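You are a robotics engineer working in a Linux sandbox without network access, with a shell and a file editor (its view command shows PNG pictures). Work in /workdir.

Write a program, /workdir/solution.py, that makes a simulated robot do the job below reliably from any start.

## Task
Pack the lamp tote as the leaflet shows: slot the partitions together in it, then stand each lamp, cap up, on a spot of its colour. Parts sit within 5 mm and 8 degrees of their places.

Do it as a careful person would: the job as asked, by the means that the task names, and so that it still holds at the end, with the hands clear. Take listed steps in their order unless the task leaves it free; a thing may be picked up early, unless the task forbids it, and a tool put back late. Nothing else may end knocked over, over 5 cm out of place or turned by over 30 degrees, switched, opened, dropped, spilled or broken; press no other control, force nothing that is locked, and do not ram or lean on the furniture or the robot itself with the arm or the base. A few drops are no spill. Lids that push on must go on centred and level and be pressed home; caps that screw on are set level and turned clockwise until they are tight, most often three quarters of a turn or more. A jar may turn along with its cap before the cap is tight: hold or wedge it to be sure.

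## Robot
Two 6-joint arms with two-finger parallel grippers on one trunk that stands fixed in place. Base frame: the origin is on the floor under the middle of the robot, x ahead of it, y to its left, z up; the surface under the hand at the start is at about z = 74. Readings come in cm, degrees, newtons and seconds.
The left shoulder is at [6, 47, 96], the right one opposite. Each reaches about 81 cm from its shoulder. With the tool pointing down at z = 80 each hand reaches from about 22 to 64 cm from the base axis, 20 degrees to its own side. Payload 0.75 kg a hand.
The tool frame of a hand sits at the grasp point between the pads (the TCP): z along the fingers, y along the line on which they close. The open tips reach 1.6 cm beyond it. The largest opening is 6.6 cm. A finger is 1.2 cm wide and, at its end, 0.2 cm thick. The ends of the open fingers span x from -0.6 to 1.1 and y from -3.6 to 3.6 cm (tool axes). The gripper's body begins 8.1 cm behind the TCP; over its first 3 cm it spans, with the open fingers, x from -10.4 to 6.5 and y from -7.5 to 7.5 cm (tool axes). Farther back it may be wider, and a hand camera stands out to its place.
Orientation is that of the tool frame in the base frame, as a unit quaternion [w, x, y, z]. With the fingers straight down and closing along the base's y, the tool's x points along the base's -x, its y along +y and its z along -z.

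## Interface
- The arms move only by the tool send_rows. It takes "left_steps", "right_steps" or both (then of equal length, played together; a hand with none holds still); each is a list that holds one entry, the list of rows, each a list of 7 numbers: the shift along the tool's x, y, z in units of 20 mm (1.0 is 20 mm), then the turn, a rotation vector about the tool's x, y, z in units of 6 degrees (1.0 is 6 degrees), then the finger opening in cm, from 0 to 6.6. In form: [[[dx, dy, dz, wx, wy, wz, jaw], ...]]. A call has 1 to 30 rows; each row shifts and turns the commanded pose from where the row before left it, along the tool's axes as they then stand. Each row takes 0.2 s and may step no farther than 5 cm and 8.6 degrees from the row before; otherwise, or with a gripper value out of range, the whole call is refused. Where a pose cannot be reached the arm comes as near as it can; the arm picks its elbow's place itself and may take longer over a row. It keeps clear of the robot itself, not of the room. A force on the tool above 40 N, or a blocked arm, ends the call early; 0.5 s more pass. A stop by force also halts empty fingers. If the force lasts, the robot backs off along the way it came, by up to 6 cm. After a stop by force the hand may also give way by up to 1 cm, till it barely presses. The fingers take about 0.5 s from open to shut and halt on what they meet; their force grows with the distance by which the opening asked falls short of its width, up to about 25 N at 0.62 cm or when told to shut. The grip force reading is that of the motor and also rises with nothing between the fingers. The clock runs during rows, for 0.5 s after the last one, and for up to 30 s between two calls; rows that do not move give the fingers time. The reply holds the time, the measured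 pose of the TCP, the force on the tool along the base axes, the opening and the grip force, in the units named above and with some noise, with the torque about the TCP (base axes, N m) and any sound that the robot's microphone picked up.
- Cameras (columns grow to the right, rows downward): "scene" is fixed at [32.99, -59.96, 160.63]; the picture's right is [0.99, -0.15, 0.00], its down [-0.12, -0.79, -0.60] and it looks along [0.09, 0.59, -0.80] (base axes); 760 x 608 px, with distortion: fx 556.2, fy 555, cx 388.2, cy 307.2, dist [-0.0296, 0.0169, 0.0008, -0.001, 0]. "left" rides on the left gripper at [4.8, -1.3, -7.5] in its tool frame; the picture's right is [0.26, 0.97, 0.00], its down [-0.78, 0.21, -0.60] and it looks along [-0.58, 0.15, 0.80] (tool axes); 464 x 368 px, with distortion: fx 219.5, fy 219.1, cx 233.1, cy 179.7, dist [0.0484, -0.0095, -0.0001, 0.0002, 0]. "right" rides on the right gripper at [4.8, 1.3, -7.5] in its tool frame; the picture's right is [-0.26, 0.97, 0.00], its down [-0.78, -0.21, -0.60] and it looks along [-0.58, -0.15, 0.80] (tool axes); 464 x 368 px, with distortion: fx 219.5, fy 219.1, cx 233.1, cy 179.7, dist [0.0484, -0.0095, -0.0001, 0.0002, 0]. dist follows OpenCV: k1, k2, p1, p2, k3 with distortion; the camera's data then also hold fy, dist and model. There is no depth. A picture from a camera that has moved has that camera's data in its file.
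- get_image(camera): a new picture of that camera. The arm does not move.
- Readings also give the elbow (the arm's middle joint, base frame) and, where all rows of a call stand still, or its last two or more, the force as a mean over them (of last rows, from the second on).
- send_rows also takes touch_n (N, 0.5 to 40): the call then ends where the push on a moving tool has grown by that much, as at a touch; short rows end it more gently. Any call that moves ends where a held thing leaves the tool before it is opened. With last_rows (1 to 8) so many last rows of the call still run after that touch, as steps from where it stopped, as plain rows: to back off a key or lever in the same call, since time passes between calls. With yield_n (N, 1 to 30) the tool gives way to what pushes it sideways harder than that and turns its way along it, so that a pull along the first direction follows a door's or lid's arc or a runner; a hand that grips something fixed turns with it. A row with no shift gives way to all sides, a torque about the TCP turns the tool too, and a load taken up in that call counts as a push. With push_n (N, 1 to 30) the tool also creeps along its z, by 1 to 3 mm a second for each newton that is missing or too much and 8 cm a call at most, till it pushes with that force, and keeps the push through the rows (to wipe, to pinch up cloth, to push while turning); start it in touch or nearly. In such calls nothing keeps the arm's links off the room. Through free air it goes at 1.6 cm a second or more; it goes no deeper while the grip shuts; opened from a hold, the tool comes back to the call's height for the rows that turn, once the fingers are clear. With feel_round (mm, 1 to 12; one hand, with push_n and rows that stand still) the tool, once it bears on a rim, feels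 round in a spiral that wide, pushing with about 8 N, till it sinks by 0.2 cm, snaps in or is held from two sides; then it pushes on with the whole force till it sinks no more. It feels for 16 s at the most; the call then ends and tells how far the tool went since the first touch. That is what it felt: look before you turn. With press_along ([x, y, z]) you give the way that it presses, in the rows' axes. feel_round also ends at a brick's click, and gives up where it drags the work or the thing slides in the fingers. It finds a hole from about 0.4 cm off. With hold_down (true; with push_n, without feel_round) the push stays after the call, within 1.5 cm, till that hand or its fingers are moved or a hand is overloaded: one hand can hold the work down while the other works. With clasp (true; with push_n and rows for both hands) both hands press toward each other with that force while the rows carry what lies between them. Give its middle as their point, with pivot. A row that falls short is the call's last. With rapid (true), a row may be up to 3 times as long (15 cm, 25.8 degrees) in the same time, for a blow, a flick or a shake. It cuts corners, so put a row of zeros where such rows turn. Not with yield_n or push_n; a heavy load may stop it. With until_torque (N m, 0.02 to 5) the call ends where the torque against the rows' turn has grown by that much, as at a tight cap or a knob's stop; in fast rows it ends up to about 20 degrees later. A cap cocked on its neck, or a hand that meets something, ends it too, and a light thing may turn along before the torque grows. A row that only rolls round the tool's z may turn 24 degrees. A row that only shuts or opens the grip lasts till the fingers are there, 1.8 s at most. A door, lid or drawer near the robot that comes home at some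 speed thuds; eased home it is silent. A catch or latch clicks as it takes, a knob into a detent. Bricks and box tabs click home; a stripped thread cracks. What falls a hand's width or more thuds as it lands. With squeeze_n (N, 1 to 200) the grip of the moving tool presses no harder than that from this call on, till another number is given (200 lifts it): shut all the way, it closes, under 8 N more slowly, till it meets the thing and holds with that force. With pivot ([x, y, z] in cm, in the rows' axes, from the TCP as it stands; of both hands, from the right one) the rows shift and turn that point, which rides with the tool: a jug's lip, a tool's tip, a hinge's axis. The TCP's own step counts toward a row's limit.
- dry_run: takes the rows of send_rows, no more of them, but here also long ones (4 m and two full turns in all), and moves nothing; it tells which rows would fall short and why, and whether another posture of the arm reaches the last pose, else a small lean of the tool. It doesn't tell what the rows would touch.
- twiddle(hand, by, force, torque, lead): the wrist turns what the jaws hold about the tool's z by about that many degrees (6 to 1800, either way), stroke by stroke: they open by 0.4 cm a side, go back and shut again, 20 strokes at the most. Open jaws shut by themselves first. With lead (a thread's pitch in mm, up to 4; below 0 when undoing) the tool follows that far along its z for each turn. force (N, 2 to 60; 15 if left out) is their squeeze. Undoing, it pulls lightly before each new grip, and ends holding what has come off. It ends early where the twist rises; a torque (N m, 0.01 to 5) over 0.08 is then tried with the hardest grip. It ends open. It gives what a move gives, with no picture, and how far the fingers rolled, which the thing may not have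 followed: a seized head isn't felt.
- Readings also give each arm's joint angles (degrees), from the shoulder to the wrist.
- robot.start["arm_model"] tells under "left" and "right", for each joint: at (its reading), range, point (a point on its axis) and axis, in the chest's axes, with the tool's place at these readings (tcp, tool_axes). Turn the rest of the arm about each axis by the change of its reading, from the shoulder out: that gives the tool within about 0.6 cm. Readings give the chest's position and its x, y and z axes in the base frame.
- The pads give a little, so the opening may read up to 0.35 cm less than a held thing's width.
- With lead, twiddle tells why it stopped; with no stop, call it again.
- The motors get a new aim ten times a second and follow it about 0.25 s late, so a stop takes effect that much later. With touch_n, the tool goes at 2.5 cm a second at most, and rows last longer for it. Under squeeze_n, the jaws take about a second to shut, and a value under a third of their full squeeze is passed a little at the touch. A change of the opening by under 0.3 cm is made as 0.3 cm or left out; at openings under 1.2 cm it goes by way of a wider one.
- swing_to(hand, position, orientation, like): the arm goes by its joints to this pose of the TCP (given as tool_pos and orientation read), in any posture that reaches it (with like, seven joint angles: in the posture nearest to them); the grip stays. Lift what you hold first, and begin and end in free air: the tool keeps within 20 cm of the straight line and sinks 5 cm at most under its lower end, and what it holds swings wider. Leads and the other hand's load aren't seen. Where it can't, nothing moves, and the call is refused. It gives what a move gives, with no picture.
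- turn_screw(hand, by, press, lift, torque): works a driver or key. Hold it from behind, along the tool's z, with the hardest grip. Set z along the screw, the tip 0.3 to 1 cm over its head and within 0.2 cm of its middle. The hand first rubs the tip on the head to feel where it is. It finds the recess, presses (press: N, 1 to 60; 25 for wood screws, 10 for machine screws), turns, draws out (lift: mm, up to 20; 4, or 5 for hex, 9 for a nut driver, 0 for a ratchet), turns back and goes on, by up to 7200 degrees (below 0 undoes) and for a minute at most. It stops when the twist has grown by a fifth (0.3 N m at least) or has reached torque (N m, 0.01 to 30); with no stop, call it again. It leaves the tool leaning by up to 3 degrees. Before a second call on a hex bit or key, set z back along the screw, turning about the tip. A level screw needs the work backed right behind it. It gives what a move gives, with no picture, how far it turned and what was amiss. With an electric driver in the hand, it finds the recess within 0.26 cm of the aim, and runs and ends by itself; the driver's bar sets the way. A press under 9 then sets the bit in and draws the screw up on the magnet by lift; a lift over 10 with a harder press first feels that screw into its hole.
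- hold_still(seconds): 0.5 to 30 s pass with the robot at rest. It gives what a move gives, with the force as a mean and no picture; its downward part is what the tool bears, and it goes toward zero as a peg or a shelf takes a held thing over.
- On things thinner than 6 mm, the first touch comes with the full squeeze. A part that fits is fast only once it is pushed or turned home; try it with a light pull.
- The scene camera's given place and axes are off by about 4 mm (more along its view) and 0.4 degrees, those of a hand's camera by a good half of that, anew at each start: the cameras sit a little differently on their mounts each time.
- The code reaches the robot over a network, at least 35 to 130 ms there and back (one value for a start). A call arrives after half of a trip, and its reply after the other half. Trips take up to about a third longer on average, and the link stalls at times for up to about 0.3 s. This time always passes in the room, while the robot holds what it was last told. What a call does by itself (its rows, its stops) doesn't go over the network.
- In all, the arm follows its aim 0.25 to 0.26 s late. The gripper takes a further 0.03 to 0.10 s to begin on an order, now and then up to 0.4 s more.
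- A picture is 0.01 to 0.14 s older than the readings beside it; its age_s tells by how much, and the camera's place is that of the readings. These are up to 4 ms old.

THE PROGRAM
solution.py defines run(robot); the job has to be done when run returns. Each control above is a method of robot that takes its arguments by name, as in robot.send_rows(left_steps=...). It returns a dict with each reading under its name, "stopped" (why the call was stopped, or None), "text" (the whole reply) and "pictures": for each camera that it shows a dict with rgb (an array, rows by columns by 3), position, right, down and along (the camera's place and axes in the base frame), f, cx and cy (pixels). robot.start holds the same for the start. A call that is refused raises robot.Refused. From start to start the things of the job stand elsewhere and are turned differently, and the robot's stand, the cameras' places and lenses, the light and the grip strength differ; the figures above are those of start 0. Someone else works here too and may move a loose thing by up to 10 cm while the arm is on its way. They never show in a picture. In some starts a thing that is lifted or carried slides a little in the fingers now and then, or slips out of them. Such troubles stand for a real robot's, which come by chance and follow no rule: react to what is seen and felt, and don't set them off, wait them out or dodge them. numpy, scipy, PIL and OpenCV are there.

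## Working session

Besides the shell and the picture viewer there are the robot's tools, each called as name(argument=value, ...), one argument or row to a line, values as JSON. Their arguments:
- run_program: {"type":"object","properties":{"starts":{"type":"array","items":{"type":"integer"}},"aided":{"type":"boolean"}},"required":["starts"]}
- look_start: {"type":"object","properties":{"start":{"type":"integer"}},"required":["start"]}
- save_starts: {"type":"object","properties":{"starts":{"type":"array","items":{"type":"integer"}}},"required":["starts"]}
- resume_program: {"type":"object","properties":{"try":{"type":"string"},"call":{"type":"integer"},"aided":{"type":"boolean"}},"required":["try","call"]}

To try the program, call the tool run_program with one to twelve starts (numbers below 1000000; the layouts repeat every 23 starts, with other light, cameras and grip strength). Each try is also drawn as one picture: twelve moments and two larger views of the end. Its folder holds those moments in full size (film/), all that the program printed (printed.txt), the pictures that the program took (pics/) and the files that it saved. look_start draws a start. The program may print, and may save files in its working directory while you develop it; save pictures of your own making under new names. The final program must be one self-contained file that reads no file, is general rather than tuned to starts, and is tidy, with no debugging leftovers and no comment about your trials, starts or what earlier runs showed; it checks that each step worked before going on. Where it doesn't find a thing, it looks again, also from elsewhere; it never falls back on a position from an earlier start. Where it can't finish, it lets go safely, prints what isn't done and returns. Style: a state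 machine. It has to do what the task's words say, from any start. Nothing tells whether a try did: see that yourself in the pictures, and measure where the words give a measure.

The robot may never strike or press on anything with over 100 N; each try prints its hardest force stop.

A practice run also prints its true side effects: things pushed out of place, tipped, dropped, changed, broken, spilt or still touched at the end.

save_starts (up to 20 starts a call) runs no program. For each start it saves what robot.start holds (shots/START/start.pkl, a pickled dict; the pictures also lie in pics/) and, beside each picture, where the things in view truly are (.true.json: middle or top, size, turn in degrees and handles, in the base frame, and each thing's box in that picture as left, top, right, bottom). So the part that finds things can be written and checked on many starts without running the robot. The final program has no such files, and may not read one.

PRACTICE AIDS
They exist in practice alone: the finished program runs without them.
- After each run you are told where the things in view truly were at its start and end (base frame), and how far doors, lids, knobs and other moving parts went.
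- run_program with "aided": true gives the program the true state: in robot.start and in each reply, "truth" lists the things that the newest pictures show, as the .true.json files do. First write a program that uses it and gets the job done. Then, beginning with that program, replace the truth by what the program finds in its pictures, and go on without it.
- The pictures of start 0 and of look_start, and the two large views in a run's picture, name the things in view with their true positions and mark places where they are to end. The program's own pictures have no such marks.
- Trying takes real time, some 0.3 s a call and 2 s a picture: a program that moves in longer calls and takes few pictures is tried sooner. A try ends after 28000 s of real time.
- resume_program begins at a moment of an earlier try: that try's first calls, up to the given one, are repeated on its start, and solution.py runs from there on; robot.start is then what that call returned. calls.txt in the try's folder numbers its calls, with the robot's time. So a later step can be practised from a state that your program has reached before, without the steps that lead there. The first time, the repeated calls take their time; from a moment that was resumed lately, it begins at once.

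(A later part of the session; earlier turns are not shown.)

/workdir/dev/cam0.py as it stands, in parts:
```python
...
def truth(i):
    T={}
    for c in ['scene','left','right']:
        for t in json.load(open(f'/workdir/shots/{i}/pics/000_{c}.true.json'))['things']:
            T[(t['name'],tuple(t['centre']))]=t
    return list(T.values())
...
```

View /workdir/tmp/a.png

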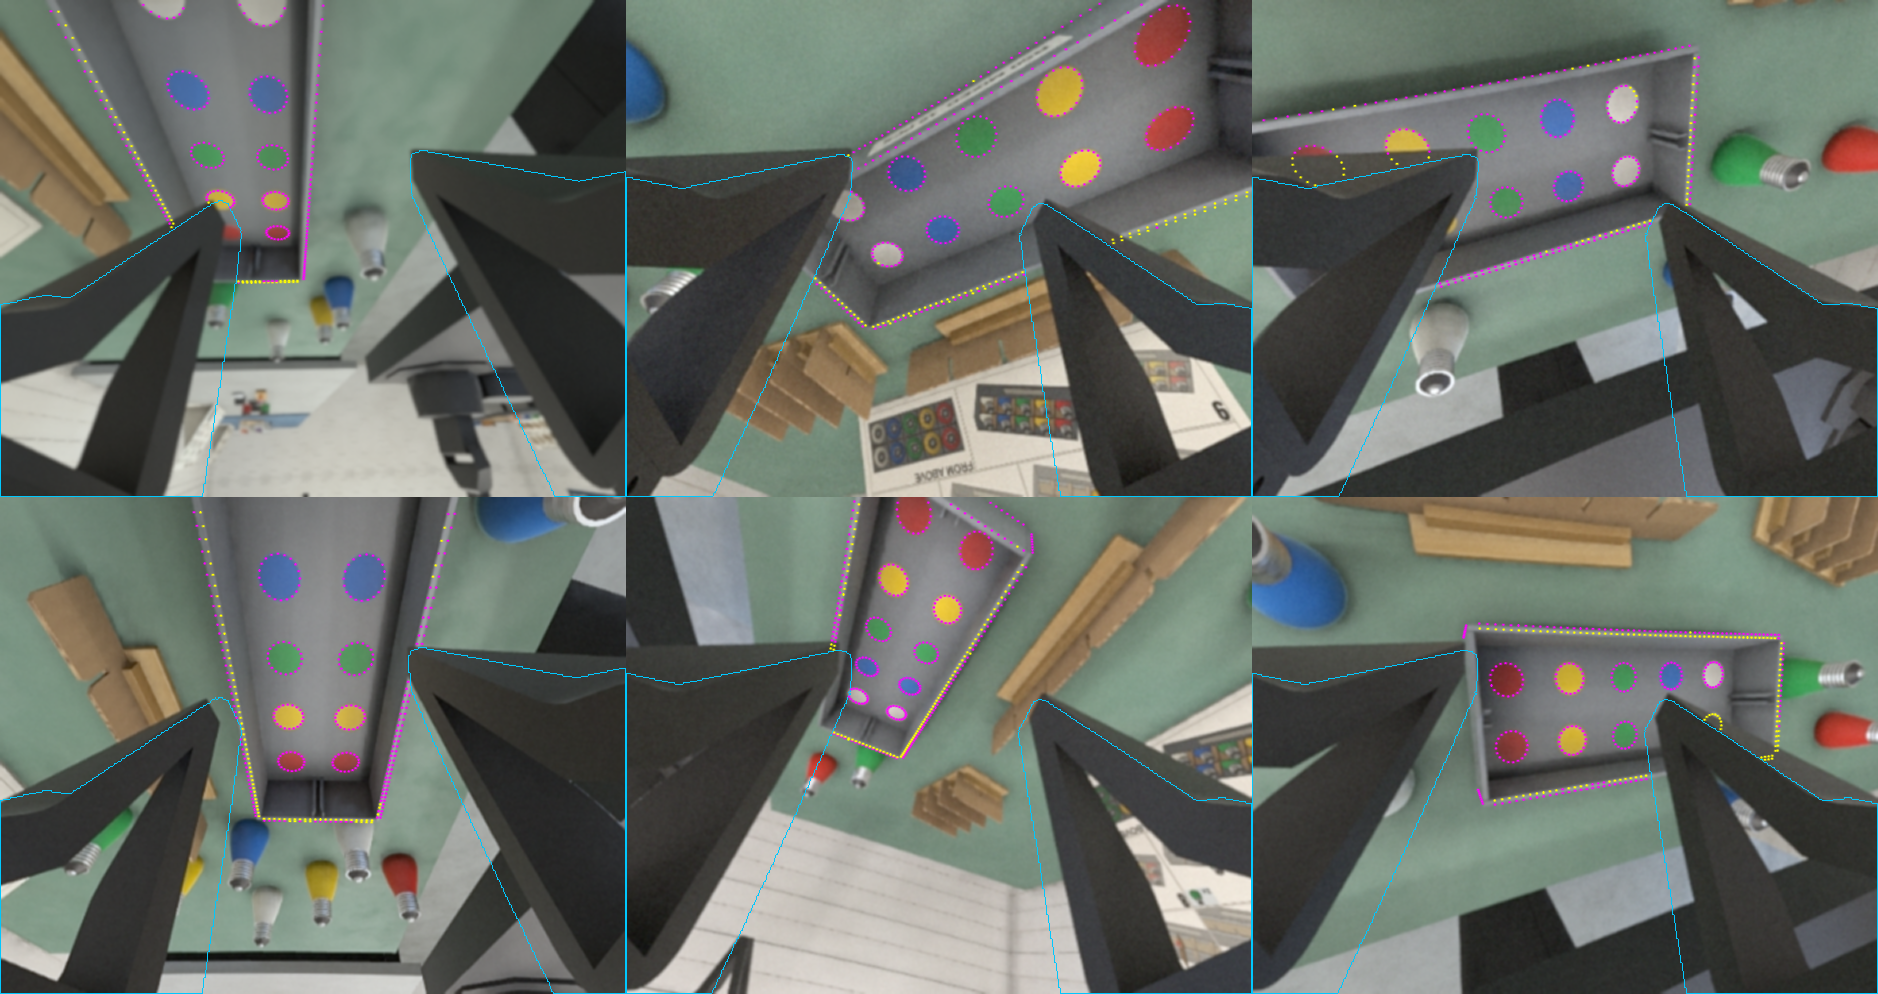

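```bash
cd /workdir; ls; ls src dev tmp runs; wc -l src/*; cat src/a_math.py src/b_kin.py
```

```text
dev
pics
runs
shots
solution.py
src
start0
tmp
dev:
base.py
cam0.py
e1.py
e2.py
e3.py
kin.py
lib.py
mont.py

runs:
003_start0
004_start0
004_start10
004_start17
005_start2

src:
a_math.py
b_kin.py
c_view.py
d_shapes.py

tmp:
D.pkl
OUT.pkl
a.png
b.png
c.png
fitarm.py
lay.py
m0.png
m1.png
reach.py
servo.py
spots0.py
t.py
   93 src/a_math.py
   85 src/b_kin.py
  282 src/c_view.py
   53 src/d_shapes.py
  513 total
"""Pack the lamp tote: long partition, four short partitions, then the ten lamps.

The arms are soft and read their own pose some degrees off, so the program first calibrates them
on the tote's spots, finds every part by fitting its shape to the hand cameras' pictures, and
servoes each move with the joints' friction taken up.  Lengths are in cm, angles in radians.
"""
import itertools

import cv2
import numpy as np
from scipy.spatial.transform import Rotation

DEG = np.pi / 180
UP = np.array([0.0, 0.0, 1.0])
TABLE_Z = 74.0


# ---------------------------------------------------------------- poses

def unit(v):
    v = np.asarray(v, float)
    return v / np.maximum(np.linalg.norm(v, axis=-1, keepdims=True), 1e-12)


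def rot(v):
    return cv2.Rodrigues(np.asarray(v, float))[0]


def rotvec(R):
    return Rotation.from_matrix(R).as_rotvec()


def pose(R=None, p=(0, 0, 0)):
    T = np.eye(4)
    if R is not None:
        T[:3, :3] = R
    T[:3, 3] = p
    return T


def inv(T):
    return pose(T[:3, :3].T, -T[:3, :3].T @ T[:3, 3])


def apply(T, P):
    return np.asarray(P, float) @ T[:3, :3].T + T[:3, 3]


def flat_pose(x, y, yaw, z=TABLE_Z):
    return pose(rot([0, 0, yaw]), [x, y, z])


def flat_of(T):
    return np.array([T[0, 3], T[1, 3], np.arctan2(T[1, 0], T[0, 0])])


def shifted(T, d):
    return pose(T[:3, :3], T[:3, 3] + d)


def twisted(T, x):
    """T turned by x[:3] about its own origin and shifted by x[3:], both along the outer axes."""
    return pose(rot(x[:3]) @ T[:3, :3], T[:3, 3] + x[3:])


def twist_between(A, B):
    """The x for which twisted(A, x) is B."""
    return np.r_[rotvec(B[:3, :3] @ A[:3, :3].T), B[:3, 3] - A[:3, 3]]


def spread(turn, shift):
    """Covariance of a twist from standard deviations in degrees and cm."""
    return np.diag(np.r_[np.ones(3) * turn * DEG, np.ones(3) * shift] ** 2)


def wrap(a):
    return (a + np.pi) % (2 * np.pi) - np.pi


def heading(a):
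    return np.array([np.cos(a), np.sin(a), 0.0])


def tool_axes(azimuth, tilt, flipped=False):
    """Fingers leaning by tilt toward azimuth, jaws level; the camera trails unless flipped."""
    R = rot([0, 0, azimuth]) @ rot([0, -tilt, 0])
    return R @ np.diag([1.0, -1, -1] if flipped else [-1.0, 1, -1])


def grid(*axes):
    return np.stack(np.meshgrid(*axes, indexing='ij'), -1).reshape(-1, len(axes)).astype(float)


# ---------------------------------------------------------------- kinematics

JOINTS = [0, 1, 3, 4, 5, 6]
LINK_TO_TOOL = np.array([[0.0, 0, 1], [0, 1, 0], [-1, 0, 0]])


def turn_x(a):
    c, s = np.cos(a), np.sin(a)
    return np.array([[1, 0, 0], [0, c, -s], [0, s, c]])


def turn_y(a):
    c, s = np.cos(a), np.sin(a)
    return np.array([[c, 0, s], [0, 1, 0], [-s, 0, c]])


def turn_z(a):
    c, s = np.cos(a), np.sin(a)
    return np.array([[c, -s, 0], [s, c, 0], [0, 0, 1]])


class Chain:
    """Geometry of one arm: waist, shoulder, elbow and a three-axis wrist."""

    def __init__(self, start, side):
        model = start['arm_model'][side]
        points = np.array(model['point'])
        at = np.array(model['at'])[JOINTS] * DEG
        self.mirror = np.sign(model['axis'][0][2])
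        self.shoulder = points[1] + np.round(start['chest position'])
        upper = points[3] - points[1]
        self.upper = np.linalg.norm(upper)
        self.fore = np.linalg.norm(points[5] - points[3])
        self.hand = np.linalg.norm(model['tcp'] - points[5])
        self.crank = np.arctan2(upper @ heading(self.mirror * at[0]), upper[2]) - at[1]
        self.low, self.high = np.array(model['range'])[JOINTS].T * DEG

    def frames(self, q):
        """Tool pose, elbow, wrist and the six joint axes."""
        base = turn_z(self.mirror * q[0])
        lean = q[1] + self.crank
        elbow = self.shoulder + self.upper * base @ [np.sin(lean), 0, np.cos(lean)]
        fore = base @ turn_y(q[1] + q[2] - np.pi / 2)
        wrist = elbow + self.fore * fore[:, 0]
        link = fore @ turn_x(self.mirror * q[3]) @ turn_y(q[4])
        R = link @ turn_x(self.mirror * q[5]) @ LINK_TO_TOOL
        axes = np.array([self.mirror * UP, base[:, 1], base[:, 1], self.mirror * fore[:, 0],
                         link[:, 1], self.mirror * link[:, 0]])
        return pose(R, wrist + self.hand * link[:, 0]), elbow, wrist, axes

    def fk(self, q):
        return self.frames(q)[0]

    def jacobian(self, q):
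        T, elbow, wrist, axes = self.frames(q)
        pivots = np.array([self.shoulder, self.shoulder, elbow, wrist, wrist, wrist])
        return np.vstack([axes.T, np.cross(axes, T[:3, 3] - pivots).T])

    def ik(self, T):
        """Joint angles with the elbow up and the wrist bent down, or None beyond reach."""
        w = T[:3, 3] - self.hand * T[:3, 2] - self.shoulder
        d = np.linalg.norm(w)
        c = (d * d - self.upper ** 2 - self.fore ** 2) / (2 * self.upper * self.fore)
        if abs(c) >= 1:
            return None
        bend, waist = np.arccos(c), np.arctan2(w[1], w[0])
        lean = np.arctan2(np.hypot(w[0], w[1]), w[2]) - np.arctan2(
            self.fore * np.sin(bend), self.upper + self.fore * c)
        q1, q2 = lean - self.crank, bend + self.crank
        M = (turn_z(waist) @ turn_y(q1 + q2 - np.pi / 2)).T @ T[:3, :3] @ LINK_TO_TOOL.T
        return np.array([self.mirror * waist, q1, q2, self.mirror * np.arctan2(M[1, 0], -M[2, 0]),
                         np.arccos(np.clip(M[0, 0], -1, 1)),
                         self.mirror * np.arctan2(M[0, 1], M[0, 2])])

    def read(self, reply, side):
        """Joint angles, sharpened by the finer reading of the tool's place."""
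        q = np.array(reply[side + '_joint angles'])[JOINTS] * DEG
        w, x, y, z = reply[side + '_orientation']
        T = pose(Rotation.from_quat([x, y, z, w]).as_matrix(), reply[side + '_tool_pos'])
        weight = 1 / np.r_[[0.04 * DEG] * 3, [0.01] * 3]
        A = np.vstack([self.jacobian(q) * weight[:, None], np.eye(6) / (0.04 * DEG)])
        b = np.r_[twist_between(self.fk(q), T) * weight, np.zeros(6)]
        return q + np.linalg.lstsq(A, b, rcond=None)[0]
```

```bash
cd /workdir; cat src/c_view.py src/d_shapes.py; cat dev/lib.py dev/base.py dev/cam0.py dev/mont.py
```

```text
# ---------------------------------------------------------------- pictures

COLOURS = ['red', 'yellow', 'green', 'blue', 'white']
MAT_RGB = np.array([93.0, 116.0, 99.0])
# Weights on red, green and blue for the contrasts that outlines are looked for in.
BRIGHT = np.array([1.0, 1.0, 1.0]) / 3
NOT_MAT = np.array([1.0, -2.0, 1.0])
BROWN = np.array([1.0, -0.3, -0.7])
PAINT = np.array([[0.6, -0.5, -0.1], [0.4, 0.2, -0.6], [-0.7, 0.9, -0.2], [-0.4, -0.3, 0.7],
                  [0.9, -1.0, 0.7]])
# A finger as two convex pieces: tool x, distance from the pad, tool z.
FINGER = [np.array([[0.6, 0, 1.6], [-0.6, 0, 1.6], [0.6, 0.25, 1.6], [-0.6, 0.25, 1.6],
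                    [1.5, 0.2, -3.9], [1.5, 2.0, -3.9], [-3.0, 0.3, -5.8], [-3.0, 2.2, -5.8]]),
          np.array([[x, y, z] for y in (0.25, 2.2) for x, z in
                    ((1.4, -3.7), (2.5, -4.4), (2.95, -5.1), (2.9, -5.8), (2.0, -6.9), (-2.0, -6.9))])]


def ramp(x, a, b):
    return np.clip((x - a) / (b - a), 0, 1)


class View:
    """A picture, balanced on the green mat, with its lens and the camera's pose T."""

    def __init__(self, picture, gain=None):
        self.K = np.array([[picture['f'], 0, picture['cx']],
                           [0, picture.get('fy', picture['f']), picture['cy']], [0, 0, 1.0]])
        self.dist = np.array(picture.get('dist', np.zeros(5)), float)
        u, _, v = np.linalg.svd(np.array([picture['right'], picture['down'], picture['along']]).T)
        self.T = pose(u @ v, picture['position'])
        rgb = cv2.GaussianBlur(np.asarray(picture['rgb'], np.float32)[..., :3], (0, 0), 0.7)
        self.size = np.array(rgb.shape[1::-1])
        log = np.log(rgb + 4)
        green = log[..., 1] - (log[..., 0] + log[..., 2]) / 2
        mat = (green > 0.11) & (green < 0.33) & (abs(log[..., 0] - log[..., 2]) < 0.3) & (rgb[..., 1] > 55)
        if mat.mean() > 0.04:
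            gain = MAT_RGB / np.median(rgb[mat], axis=0)
        self.gain = np.ones(3) if gain is None else gain
        self.rgb = rgb * self.gain.astype(np.float32)
        self.blocked = np.zeros(rgb.shape[:2], np.uint8)
        self.doubt = spread(0.5, 0.5)
        self._kinds = None

    def project(self, P):
        """Pixels of world points; points behind or far beside the lens fall outside the picture."""
        c = (np.asarray(P, float) - self.T[:3, 3]) @ self.T[:3, :3]
        z = np.maximum(c[..., 2], 1e-3)
        x, y = c[..., 0] / z, c[..., 1] / z
        r = np.minimum(x * x + y * y, 2.5)
        k1, k2, p1, p2, k3 = self.dist[:5]
        g = 1 + r * (k1 + r * (k2 + r * k3))
        uv = np.stack([self.K[0, 0] * (x * g + p2 * r) + self.K[0, 2],
                       self.K[1, 1] * (y * g + p1 * r) + self.K[1, 2]], -1)
        near = r < 2.5
        uv[..., 0] += near * self.K[0, 0] * 2 * x * (p1 * y + p2 * x)
        uv[..., 1] += near * self.K[1, 1] * 2 * y * (p1 * y + p2 * x)
        return np.clip(uv, -2e4, 2e4)

    def on_level(self, uv, z):
        """Where the rays of these pixels meet the level z."""
        n = cv2.undistortPoints(np.asarray(uv, float).reshape(-1, 1, 2), self.K, self.dist)[:, 0]
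        d = np.c_[n, np.ones(len(n))] @ self.T[:3, :3].T
        return self.T[:3, 3] + d * ((z - self.T[2, 3]) / np.minimum(d[:, 2], -1e-3))[:, None]

    def lookup(self, image, uv):
        """The image's values at these pixels and whether each is in the picture and unblocked."""
        ij = np.rint(uv).astype(int)
        inside = (ij >= 2).all(-1) & (ij < self.size - 2).all(-1)
        i, j = np.clip(ij[..., 0], 0, self.size[0] - 1), np.clip(ij[..., 1], 0, self.size[1] - 1)
        return image[j, i], inside & (self.blocked[j, i] == 0)

    def sees(self, P):
        return self.lookup(self.blocked, self.project(P))[1]

    def block(self, corners, margin=3):
        """Mask out the picture of a convex body."""
        pairs = np.array(list(itertools.combinations(range(len(corners)), 2)))
        t = np.linspace(0, 1, 6)[:, None, None]
        P = (corners[pairs[:, 0]] * t + corners[pairs[:, 1]] * (1 - t)).reshape(-1, 3)
        P = P[(P - self.T[:3, 3]) @ self.T[:3, 2] > 0.5]
        if len(P) > 2:
            hull = cv2.convexHull(np.rint(self.project(P)).astype(np.int32))
            cv2.fillConvexPoly(self.blocked, hull, 1)
            cv2.polylines(self.blocked, [hull], True, 1, 2 * margin)

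    def block_fingers(self, tool, jaw, margin=4):
        for side in (-1, 1):
            for piece in FINGER:
                self.block(apply(tool, (piece + [0, jaw / 2, 0]) * [1, side, 1]), margin)

    def kind(self, name):
        """How surely each pixel shows a paint colour, the mat, card or plain grey (0 to 1)."""
        if self._kinds is None:
            rgb = cv2.GaussianBlur(self.rgb, (0, 0), 0.7)
            log = np.log(rgb + 4)
            u, v = log[..., 0] - log[..., 1], log[..., 2] - log[..., 1]
            top, green = rgb.max(-1), -(u + v) / 2
            lit = ramp(top, 22, 36)
            plain = ramp(green, 0.14, 0.08) * ramp(abs(u - v), 0.42, 0.3)
            self._kinds = {
                'red': ramp(u, 0.5, 0.75) * ramp(u + v, 0.1, 0.35) * lit,
                'yellow': ramp(-v - 2 * u, 0.2, 0.5) * ramp(u, -0.15, -0.03) * ramp(v, -0.6, -0.8) * lit,
                'green': ramp(u, -0.4, -0.6) * ramp(v, -0.2, -0.4) * lit,
                'blue': ramp(v - u, 0.45, 0.7) * ramp(v, 0.12, 0.28) * lit,
                'white': plain * ramp(top, 70, 105),
                'plain': plain,
                'mat': ramp(green, 0.08, 0.14) * ramp(green, 0.5, 0.36) * ramp(u, -0.03, -0.1)
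                * ramp(v, 0.12, 0.02) * lit,
                'card': ramp(u - v, 0.3, 0.48) * ramp(u, 0.04, 0.13) * ramp(u + v, 0.25, 0.05)
                * ramp(-v - 2 * u, 0.65, 0.4) * lit}
        return self._kinds[name]


# ---------------------------------------------------------------- fitting outlines

class Outline:
    """Sample points of a body's edges, in its own frame.

    Each has a tangent, a direction toward the side on which its contrast is higher, that
    contrast, and how far off (in pixels) such an edge is expected to be read.
    """

    def __init__(self):
        self.rows = []

    def points(self, P, tangent, inward, contrast, noise=0.5):
        P = np.atleast_2d(P)
        parts = [np.broadcast_to(x, P.shape) for x in (P, tangent, inward, contrast)]
        self.rows.append(np.hstack(parts + [np.full((len(P), 1), noise)]))

    def line(self, a, b, inward, contrast, noise=0.5, step=0.5):
        a, b = np.array(a, float), np.array(b, float)
        n = max(1, int(np.linalg.norm(b - a) / step))
        self.points(a + (b - a) * ((np.arange(n) + 0.5) / n)[:, None], unit(b - a), inward, contrast, noise)

    def table(self):
        return np.vstack(self.rows) if self.rows else np.zeros((0, 13))


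def box(T, low, high):
    return T, np.array(low, float), np.array(high, float)


def hidden(eye, P, boxes):
    """Which points one of the boxes hides from the eye."""
    out = np.zeros(len(P), bool)
    for T, low, high in boxes:
        Ti = inv(T)
        e = apply(Ti, eye)
        d = apply(Ti, P) - e
        d[abs(d) < 1e-9] = 1e-9
        a, b = (low + 0.02 - e) / d, (high - 0.02 - e) / d
        enter, leave = np.minimum(a, b).max(1), np.maximum(a, b).min(1)
        out |= (enter < leave) & (leave > 0) & (enter < 1)
    return out


class Probe:
    """A body's outline laid over a view, with the edge strength along each sample's normal."""

    STEP = 0.5

    def __init__(self, view, shape, T, boxes, reach):
        eye = view.T[:3, 3]
        S = shape.outline(apply(inv(T), eye)).table()
        P = apply(T, S[:, :3])
        keep = view.sees(P) & ~hidden(eye, P, list(boxes) + shape.boxes(T))
        S, P = S[keep], P[keep]
        uv = view.project(P)
        along = unit(view.project(P + 0.02 * S[:, 3:6] @ T[:3, :3].T) - uv)
        normal = along[:, ::-1] * [1, -1]
        inward = view.project(P + 0.02 * S[:, 6:9] @ T[:3, :3].T) - uv
        normal *= np.where((normal * inward).sum(1) < 0, -1, 1)[:, None]
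        gradient = np.stack([((view.project(P + 0.01 * e) - uv) * normal).sum(1) / 0.01 for e in np.eye(3)], 1)
        self.J = np.hstack([np.cross(P - T[:3, 3], gradient), gradient])
        self.noise, self.uv, self.normal, self.samples, self.n = S[:, 12], uv, normal, S, len(S)
        self.s = np.arange(-reach - 1, reach + 1.01, self.STEP)
        self.strength = np.zeros((self.n, len(self.s)))
        if self.n:
            offsets = np.r_[self.s[0] - self.STEP, self.s, self.s[-1] + self.STEP]
            Q = (uv[:, None] + normal[:, None] * offsets[:, None])
            profile = sum(cv2.remap(view.rgb, (Q + t * along[:, None]).astype(np.float32), None,
                                    cv2.INTER_LINEAR, borderMode=cv2.BORDER_REPLICATE)
                          for t in (-1.2, 0, 1.2)) / 3
            value = (profile * S[:, None, 9:12]).sum(-1)
            level = profile[:, 1:-1].mean(-1) + 25
            self.strength = (value[:, 2:] - value[:, :-2]) / level * view.lookup(view.blocked, Q[:, 1:-1])[1]

    def scores(self, twists, blur):
        """Mean edge evidence with the body moved by each twist."""
        evidence = ramp(self.strength, 0.015, 0.06).astype(np.float32)
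        evidence = cv2.GaussianBlur(evidence, (0, 1), blur / self.STEP, sigmaY=0.01)
        k = np.rint((twists @ self.J.T - self.s[0]) / self.STEP).astype(int)
        ok = (k >= 0) & (k < len(self.s))
        return (evidence[np.arange(self.n), np.clip(k, 0, len(self.s) - 1)] * ok).mean(1)

    def matches(self, width):
        """Offset of the likeliest edge on each normal, and how clear it is (0 to 1)."""
        D = self.strength
        peak = (D[:, 1:-1] >= D[:, :-2]) & (D[:, 1:-1] > D[:, 2:]) & (D[:, 1:-1] > 0.018)
        merit = peak * np.minimum(D[:, 1:-1], 0.1) * np.exp(-0.5 * (self.s[1:-1] / width) ** 2)
        k, i = merit.argmax(1) + 1, np.arange(self.n)
        a, b, c = D[i, k - 1], D[i, k], D[i, k + 1]
        fine = np.clip(0.5 * (a - c) / np.minimum(a - 2 * b + c, -1e-9), -0.5, 0.5)
        return self.s[k] + fine * self.STEP, (merit.max(1) > 0) * ramp(b, 0.01, 0.05)


class Fit:
    """The pose T of a body that best lays its outline on the edges in some views.

    cov is the doubt of the first guess as a twist.  With private set, each camera may also be off
    by its view's doubt.  share is the part of the outline in sight that found its edge.
    """

    CORRELATED = 8.0

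    def __init__(self, views, shape, guess, cov, boxes=(), private=False, search=True):
        self.views, self.shape, self.boxes, self.guess = views, shape, boxes, guess
        self.cov = cov + 1e-10 * np.eye(6)
        self.private = private
        self.x = np.zeros(6 + 6 * len(views))
        self.prior = np.zeros((len(self.x), len(self.x)))
        self.prior[:6, :6] = np.linalg.inv(self.cov)
        for k, view in enumerate(views):
            lever = np.eye(6)
            lever[3:, :3] = np.cross(guess[:3, 3] - view.T[:3, 3], np.eye(3))
            doubt = lever @ view.doubt @ lever.T if private else np.zeros((6, 6))
            self.prior[6 + 6 * k:12 + 6 * k, 6 + 6 * k:12 + 6 * k] = np.linalg.inv(doubt + 1e-12 * np.eye(6))
        if search:
            self.search()
        for width in (2.5, 1.8, 1.3, 1.1):
            self.refine(width)
        self.T = twisted(guess, self.x[:6])
        self.surprise = float(np.sqrt(self.x @ self.prior @ self.x))

    def seen_pose(self, k):
        return twisted(self.guess, self.x[:6] + self.x[6 + 6 * k:12 + 6 * k])

    def probes(self, reach):
        return [Probe(v, self.shape, self.seen_pose(k), self.boxes, reach) for k, v in enumerate(self.views)]

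    def search(self):
        """Narrow a cloud of twists drawn from the doubt down to the best supported one."""
        probes = [p for p in self.probes(14) if p.n]
        if not probes:
            return
        total = sum(p.n for p in probes)
        pixels = max(np.sqrt(np.median(((p.J @ self.cov) * p.J).sum(1))) for p in probes)
        rng = np.random.default_rng(0)
        root = np.linalg.cholesky(self.cov)
        cloud = np.vstack([np.zeros(6), rng.normal(size=(900, 6)) * 1.3])
        for scale in (0.45, 0.25, 0.14, 0.08):
            blur = float(np.clip(pixels * scale, 0.6, 3.0))
            score = sum(p.scores(cloud @ root.T, blur) * p.n for p in probes) / total
            best = cloud[np.argsort(0.003 * (cloud ** 2).sum(1) - score)[:25]]
            cloud = np.vstack([best, np.repeat(best, 16, 0) + rng.normal(size=(400, 6)) * scale])
        self.x[:6] = root @ best[0]

    def refine(self, width):
        probes = self.probes(2.5 * width)
        J, found, clear, noise = np.zeros((0, len(self.x))), [], [], []
        for k, probe in enumerate(probes):
            rows = np.zeros((probe.n, len(self.x)))
            rows[:, :6] = rows[:, 6 + 6 * k:12 + 6 * k] = probe.J
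            offset, weight = probe.matches(width)
            J, found = np.vstack([J, rows]), np.r_[found, offset]
            clear, noise = np.r_[clear, weight], np.r_[noise, probe.noise]
        step = np.zeros(len(self.x))
        for _ in range(5):
            miss = found - J @ step
            weight = clear / (1 + (miss / (0.5 * width)) ** 2) ** 2 / noise ** 2 / self.CORRELATED
            data = J.T @ (J * weight[:, None])
            step = np.linalg.solve(data + self.prior, J.T @ (weight * found) - self.prior @ self.x)
        self.x = self.x + step
        hits = (clear > 0.2) & (abs(found - J @ step) < 1.0)
        self.hits, self.seen = int(hits.sum()), len(hits)
        self.share = self.hits / max(self.seen, 1)
        self.info = data[:6, :6]
        self.pull = J[:, :6].T @ (weight * (found - J @ step))
        self.doubt = np.linalg.inv(data + self.prior)[:6, :6]


# ---------------------------------------------------------------- shapes

PITCH = 5.7


class Tote:
    """Origin under its middle, x along its length toward the white spots."""

    HALF = np.array([14.55, 6.0])
    HEIGHT, WALL, FLOOR, SPOT = 5.4, 0.3, 0.3, 1.37

    def spot(self, colour, row):
        return np.array([(colour - 2) * PITCH, row * PITCH / 2, self.FLOOR])

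    def sides(self):
        for axis, sign in itertools.product((0, 1), (-1, 1)):
            yield np.eye(3)[axis] * sign, np.eye(3)[1 - axis], self.HALF[axis], self.HALF[1 - axis]

    def boxes(self, T):
        walls = []
        for out, along, far, half in self.sides():
            a, b = out * (far - self.WALL) - along * half, out * far + along * half + UP * self.HEIGHT
            walls.append(box(T, np.minimum(a, b), np.maximum(a, b)))
        return walls

    def outline(self, eye):
        edges = Outline()
        top = UP * self.HEIGHT
        for out, along, far, half in self.sides():
            a, b = out * far - along * (half - 0.5), out * far + along * (half - 0.5)
            facing = (eye @ out - far) / np.linalg.norm(eye - out * far - along * (eye @ along))
            if facing > 0.12:
                edges.line(a + top, b + top, -out, BRIGHT, 0.6)
                edges.line(a, b, UP, NOT_MAT, 1.0)
            elif facing < 0.02:
                edges.line(a + top, b + top, -out, NOT_MAT)
            if facing < -0.1:
                edges.line(a + top - out * self.WALL, b + top - out * self.WALL, out, BRIGHT, 0.6)
        for corner in grid((-1, 1), (-1, 1)):
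            beyond = eye[:2] * corner - self.HALF
            if beyond.max() > 0.5 and beyond.min() < 0:
                foot = np.r_[corner * self.HALF, 0]
                edges.line(foot + 0.8 * UP, foot + top - 0.4 * UP, np.r_[-corner, 0], NOT_MAT, 0.6)
        ring = np.array([heading(a) for a in np.arange(20) * np.pi / 10])
        for colour, row in itertools.product(range(5), (-1, 1)):
            edges.points(self.spot(colour, row) + self.SPOT * ring, np.cross(UP, ring), -ring,
                         BRIGHT if COLOURS[colour] == 'white' else PAINT[colour], 0.3)
        return edges


TOTE = Tote()


import pickle,glob,sys,json,time
sys.path.insert(0,'/workdir/dev')
from mont import mont
for _f in sorted(glob.glob('/workdir/src/*.py')): exec(compile(open(_f).read(),_f,'exec'))
np.set_printoptions(precision=3,suppress=True,linewidth=200)
def draw(view,items,s=2,boxes=(),blocked=True,gamma=0.75):
    im=(255*np.clip(view.rgb[:,:,::-1]/255,0,1)**gamma).astype(np.uint8)
    im=cv2.resize(im,None,fx=s,fy=s,interpolation=cv2.INTER_CUBIC)
    if blocked:
        cs,_=cv2.findContours(cv2.resize(view.blocked,None,fx=s,fy=s,interpolation=cv2.INTER_NEAREST),cv2.RETR_LIST,cv2.CHAIN_APPROX_NONE)
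        cv2.drawContours(im,cs,-1,(255,200,0),1)
    for shape,T in items:
        p=Probe(view,shape,T,boxes,3)
        if not p.n: continue
        o,c=p.matches(1.1)
        for uv,a,b in zip(p.uv,o,c):
            cv2.circle(im,tuple(np.rint(((uv+.5)*s-.5)*16).astype(int).tolist()),int(8*s),(255,0,255) if (b>.2 and abs(a)<1) else (0,255,255),-1,cv2.LINE_AA,4)
    return im
import numpy as np, cv2, pickle, time
from scipy.spatial.transform import Rotation as Rot
def qmat(q): return Rot.from_quat([q[1],q[2],q[3],q[0]]).as_matrix()
def matq(R):
    q=Rot.from_matrix(R).as_quat(); return [float(q[3]),float(q[0]),float(q[1]),float(q[2])]
def rv(v): return Rot.from_rotvec(v).as_matrix()
def tool_R(az,tilt,roll=0):
    """fingers leaning by tilt toward azimuth az; camera on the near side for roll 0"""
    return rv([0,0,np.radians(az)])@rv([0,-np.radians(tilt),0])@np.diag([-1.,1,-1])@rv([0,0,np.radians(roll)])
LOG=[]
def log(tag,r):
    LOG.append((tag,r)); return r
def dump():
    pickle.dump(LOG,open('log.pkl','wb'))
import numpy as np,cv2,json,pickle
class Cam:
    def __init__(s,p):
        s.rgb=p['rgb']; s.p=np.array(p['position'],float)
        R=np.array([p['right'],p['down'],p['along']],float).T
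        u,_,v=np.linalg.svd(R); s.R=u@v
        s.K=np.array([[p['f'],0,p['cx']],[0,p.get('fy',p['f']),p['cy']],[0,0,1.]]); s.d=np.array(p['dist'],float)
    def proj(s,P,R=None,p=None):
        R=s.R if R is None else R; p=s.p if p is None else p
        c=(np.asarray(P,float)-p)@R
        x=c[...,0]/c[...,2]; y=c[...,1]/c[...,2]; r=x*x+y*y
        k1,k2,p1,p2,k3=s.d; g=1+r*(k1+r*(k2+r*k3))
        return np.stack([s.K[0,0]*(x*g+2*p1*x*y+p2*(r+2*x*x))+s.K[0,2], s.K[1,1]*(y*g+p1*(r+2*y*y)+2*p2*x*y)+s.K[1,2]],-1)
def truth(i):
    T={}
    for c in ['scene','left','right']:
        for t in json.load(open(f'/workdir/shots/{i}/pics/000_{c}.true.json'))['things']:
            T[(t['name'],tuple(t['centre']))]=t
    return list(T.values())
def start(i): return pickle.load(open(f'/workdir/shots/{i}/start.pkl','rb'))
import sys,cv2,numpy as np
def mont(files,out,cols=2,s=2.0,lab=True):
    ims=[]
    for f in files:
        im=cv2.imread(f) if isinstance(f,str) else f
        im=cv2.resize(im,None,fx=s,fy=s,interpolation=cv2.INTER_CUBIC if s>1 else cv2.INTER_AREA)
        if lab and isinstance(f,str): cv2.putText(im,f.split('/')[-1][:-4],(5,18),0,0.6,(0,255,255),2)
        ims.append(im)
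    h=max(i.shape[0] for i in ims); w=max(i.shape[1] for i in ims)
    rows=(len(ims)+cols-1)//cols
    M=np.zeros((rows*h,cols*w,3),np.uint8)
    for k,i in enumerate(ims): M[k//cols*h:k//cols*h+i.shape[0],k%cols*w:k%cols*w+i.shape[1]]=i
    cv2.imwrite(out,M)
if __name__=='__main__':
    mont(sys.argv[4:],sys.argv[1],int(sys.argv[2]),float(sys.argv[3]))
```

```bash
cd /workdir; cat dev/e3.py; cat dev/kin.py; cat tmp/fitarm.py; cat tmp/t.py; python -c "
import sys; sys.path.insert(0,'dev')
from cam0 import *
for t in truth(0): print(t)
"; ls runs/003_start0/pics
```

```text
def run(robot):
    log('start',robot.start)
    def go(h,p,R,t):
        try:
            log(t,robot.swing_to(hand=h,position=[float(x) for x in p],orientation=matq(R)))
            return True
        except robot.Refused as e: print('refused',t,e); return False
    go('right',[45,-45,97],tool_R(0,0),'p'); go('left',[45,50,97],tool_R(0,0),'p')
    for w in (6.6,5,3.5,2.5,1.5,0.3,0):
        z=[[[0,0,0,0,0,0,w]]*4]
        log('jaw',robot.send_rows(right_steps=z,left_steps=z))
        log('img',robot.get_image(camera='right')); log('img',robot.get_image(camera='left'))
    z=[[[0,0,0,0,0,0,3]]*4]
    log('jaw',robot.send_rows(right_steps=z,left_steps=z))
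    go('left',[36,14,108],tool_R(-90,60),'p')
    for az in (0,45,90,135,180):
        go('right',[36,-8,101],tool_R(az,0),'p'); log('other',robot.get_image(camera='left')); log('scene',robot.get_image(camera='scene'))
    dump()
L_UP=np.hypot(30,5.955); L_FORE=30.0; L_HAND=20.0
def wrist_dist(h,p,R):
    s=np.array([6,47 if h=='left' else -47,96.])
    return np.linalg.norm(np.array(p)-R[:,2]*20-s)
import sys; sys.path.insert(0,'/workdir/tmp')
from spots0 import *
from base import qmat
np.set_printoptions(precision=2,suppress=True,linewidth=200)
D=pickle.load(open('tmp/D.pkl','rb'))
J=[0,1,3,4,5,6]
def fk(m,q):
    R=np.eye(3); t=np.zeros(3); ax=[];pt=[]
    for k,j in enumerate(J):
        a=np.array(m['axis'][j]); a/=np.linalg.norm(a); p=np.array(m['point'][j])+[0,0,96]
        ax.append(R@a); pt.append(R@p+t)
        Rj=rv(a*np.radians(q[k]-m['at'][j])); t=t+R@(p-Rj@p); R=R@Rj
    return R@np.array(m['tool_axes']).T, R@(np.array(m['tcp'])+[0,0,96])+t, np.array(ax),np.array(pt)
def rows(st,h):
    out=[]
    for d in D[st]:
        if d['h']!=h or len(d['obs'])<6: continue
        rd=d['rd']; cam=d['cam']; q=np.array(rd[h+'_joint angles'])[J]
        Rf,pf,ax,pt=fk(d['model'][h],q)
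        R=qmat(rd[h+'_orientation']); p=np.array(rd[h+'_tool_pos'])
        Rc=d['Rt']@d['R']; pc=d['Rt']@d['p']+d['pt']
        dR=Rc@cam.R.T; w=np.degrees(Rot.from_matrix(dR).as_rotvec())
        out.append(dict(q=q,ax=ax,pt=pt,R=R,p=p,w=w,dp=pc+dR@(p-cam.p)-p,fkerr=pf-p,rel=pc-d['pt'],Rf=Rf,rd=rd))
    return out
if __name__=='__main__':
  for st in D:
    for h in ('right','left'):
        X=rows(st,h)
        print(st,h,len(X),'fkerr',np.abs([x['fkerr'] for x in X]).max(0))
        W=np.concatenate([x['w'] for x in X]); P=np.concatenate([x['dp'] for x in X])
        for name,f in [('world',lambda x:np.eye(3)),('joints',lambda x:x['ax'][[0,1,3,4,5]].T),('world+tool',lambda x:np.c_[np.eye(3),x['R']]),('joints+tool',lambda x:np.c_[x['ax'][[0,1,3,4]].T,x['R']]),('arm+j+tool',lambda x:np.c_[x['ax'][[0,1,3,4]].T,np.cross(x['ax'][0],x['ax'][1]),x['R']]),('all',lambda x:np.c_[np.eye(3),x['ax'][[1,3,4]].T,x['R']])]:
            A=np.vstack([f(x) for x in X]); c=np.linalg.lstsq(A,W,rcond=None)[0]
            print('   rot',name,c,'rms',np.std((W-A@c).reshape(-1,3),0))
        for name,f in [('world',lambda x:np.eye(3)),('world+tool+s',lambda x:np.c_[np.eye(3),x['R'],x['rel']/100]),('j+w+t+s',lambda x:np.c_[np.radians(np.cross(x['ax'],x['p']-x['pt']))[:5].T,np.eye(3),x['R'],x['rel']/100])]:
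            A=np.vstack([f(x) for x in X]); c=np.linalg.lstsq(A,P,rcond=None)[0]
            print('   pos',name,c,'rms',np.std((P-A@c).reshape(-1,3),0))
import sys; sys.path.insert(0,'/workdir/tmp'); sys.path.insert(0,'/workdir/dev')
import spots0
from lib import *
D=pickle.load(open('tmp/D.pkl','rb'))
OUT={};ims=[];res={}
for st in D:
    L=pickle.load(open(f'runs/004_start{st}/log.pkl','rb')); OUT[st]=[]
    for d in D[st]:
        h=d['h']; v=View(L[d['k']][1]['pictures'][h]); ch=Chain(L[0][1],h)
        mount=inv(ch.fk(ch.read(L[0][1],h)))@View(L[0][1]['pictures'][h]).T
        v.block_fingers(v.T@inv(mount),6.6)
        g=v.T@inv(pose(d['R'],d['p']+[0,0,.3]))
        t0=time.time(); f=Fit([v],TOTE,g,spread(1,.3)); t0=time.time()-t0
        OUT[st].append(dict(h=h,k=d['k'],rel=inv(v.T)@f.T,cam=v.T,mount=mount,share=f.share,hits=f.hits,doubt=f.doubt,T=f.T))
        p=Probe(v,TOTE,f.T,(),3); o,c=p.matches(1.1)
        for S,a,b,Jr in zip(p.samples,o,c,p.J):
            if b>.5 and abs(a)<1.5:
                key=('spot' if S[2]==.3 else 'bottom' if S[2]==0 else 'rim' if S[2]==5.4 else 'vert', 'x' if abs(S[3])>.99 else 'y' if abs(S[4])>.99 else '', tuple(S[9:12].round(1)),'in' if S[2]==5.4 and S[:2]@S[6:8]>0 else '')
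                if key[0]=='spot': key=(key[0],key[2])
                res.setdefault(key,[]).append(a)
        if len(OUT[st])%13==5: ims.append(draw(v,[(TOTE,f.T)],1.35)); print(f.hits,f.seen,f.surprise,t0,np.sqrt(np.diag(f.doubt))/np.r_[[DEG]*3,1,1,1])
    print(st,np.round([o['share'] for o in OUT[st]],2))
for k,v in sorted(res.items(),key=str): print([str(x) if not isinstance(x,tuple) else [float(y) for y in x] for x in k],len(v),'%.2f %.2f'%(np.mean(v),np.std(v)))
pickle.dump(OUT,open('tmp/OUT.pkl','wb'))
mont(ims[:6],'tmp/a.png',3,1)
{'name': 'grey lamp tote', 'centre': [44.1, 0.8, 76.7], 'size': [29.1, 12.0, 5.4], 'yaw': -87.0, 'tilt': 0, 'foot_top_z': [74.0, 79.4], 'box': [216, 85, 392, 203]}
{'name': 'long partition', 'centre': [59.1, -1.5, 77.3], 'size': [28.0, 0.3, 5.0], 'yaw': -82.0, 'tilt': 0, 'foot_top_z': [74.8, 79.8], 'box': [241, 189, 343, 239]}
{'name': 'short partition', 'centre': [58.4, -21.7, 77.3], 'size': [11.0, 0.3, 5.0], 'yaw': -1.0, 'tilt': 0, 'foot_top_z': [74.8, 79.8], 'box': [204, 206, 221, 252]}
{'name': 'short partition', 'centre': [58.3, -25.7, 77.3], 'size': [11.0, 0.3, 5.0], 'yaw': -1.0, 'tilt': 0, 'foot_top_z': [74.8, 79.8], 'box': [186, 209, 206, 255]}
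{'name': 'short partition', 'centre': [58.1, -29.7, 77.3], 'size': [11.0, 0.3, 5.0], 'yaw': -1.0, 'tilt': 0, 'foot_top_z': [74.8, 79.8], 'box': [169, 213, 191, 259]}
{'name': 'short partition', 'centre': [58.0, -33.7, 77.3], 'size': [11.0, 0.3, 5.0], 'yaw': -1.0, 'tilt': 0, 'foot_top_z': [74.8, 79.8], 'box': [153, 217, 177, 262]}
{'name': 'red reflector lamp', 'centre': [63.9, 23.2, 77.8], 'size': [5.0, 5.0, 7.7], 'yaw': -118.0, 'tilt': 0, 'foot_top_z': [74.0, 81.7], 'box': [417, 202, 438, 215]}
{'name': 'red reflector lamp', 'centre': [39.2, -37.5, 77.8], 'size': [5.0, 5.0, 7.7], 'yaw': 31.0, 'tilt': 0, 'foot_top_z': [74.0, 81.7], 'box': [95, 164, 118, 179]}
{'name': 'yellow reflector lamp', 'centre': [32.3, 32.7, 77.8], 'size': [5.0, 5.0, 7.7], 'yaw': -89.0, 'tilt': 0, 'foot_top_z': [74.0, 81.7]}
{'name': 'yellow reflector lamp', 'centre': [57.2, 32.2, 77.8], 'size': [5.0, 5.0, 7.7], 'yaw': 77.0, 'tilt': 0, 'foot_top_z': [74.0, 81.7]}
{'name': 'green reflector lamp', 'centre': [40.8, -22.6, 77.8], 'size': [5.0, 5.0, 7.7], 'yaw': -12.0, 'tilt': 0, 'foot_top_z': [74.0, 81.7], 'box': [167, 151, 193, 185]}
{'name': 'green reflector lamp', 'centre': [48.8, 24.9, 77.8], 'size': [5.0, 5.0, 7.7], 'yaw': -42.0, 'tilt': 0, 'foot_top_z': [74.0, 81.7]}
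{'name': 'blue reflector lamp', 'centre': [30.7, 25.2, 77.8], 'size': [5.0, 5.0, 7.7], 'yaw': 18.0, 'tilt': 0, 'foot_top_z': [74.0, 81.7], 'box': [432, -9, 476, 36]}
{'name': 'blue reflector lamp', 'centre': [28.8, -17.8, 77.8], 'size': [5.0, 5.0, 7.7], 'yaw': 33.0, 'tilt': 0, 'foot_top_z': [74.0, 81.7], 'box': [159, 80, 192, 116]}
{'name': 'white reflector lamp', 'centre': [40.1, 44.1, 77.8], 'size': [5.0, 5.0, 7.7], 'yaw': 73.0, 'tilt': 0, 'foot_top_z': [74.0, 81.7]}
{'name': 'white reflector lamp', 'centre': [30.5, 9.3, 77.8], 'size': [5.0, 5.0, 7.7], 'yaw': -66.0, 'tilt': 0, 'foot_top_z': [74.0, 81.7], 'box': [321, 34, 370, 72]}
000_left.json
000_left.png
000_right.json
000_right.png
000_scene.json
000_scene.png
060_right.json
060_right.png
062_right.json
062_right.png
064_right.json
064_right.png
067_right.json
067_right.png
069_right.json
069_right.png
071_right.json
071_right.png
073_right.json
073_right.png
076_right.json
076_right.png
077_scene.json
077_scene.png
079_left.json
079_left.png
081_left.json
081_left.png
082_scene.json
082_scene.png
```

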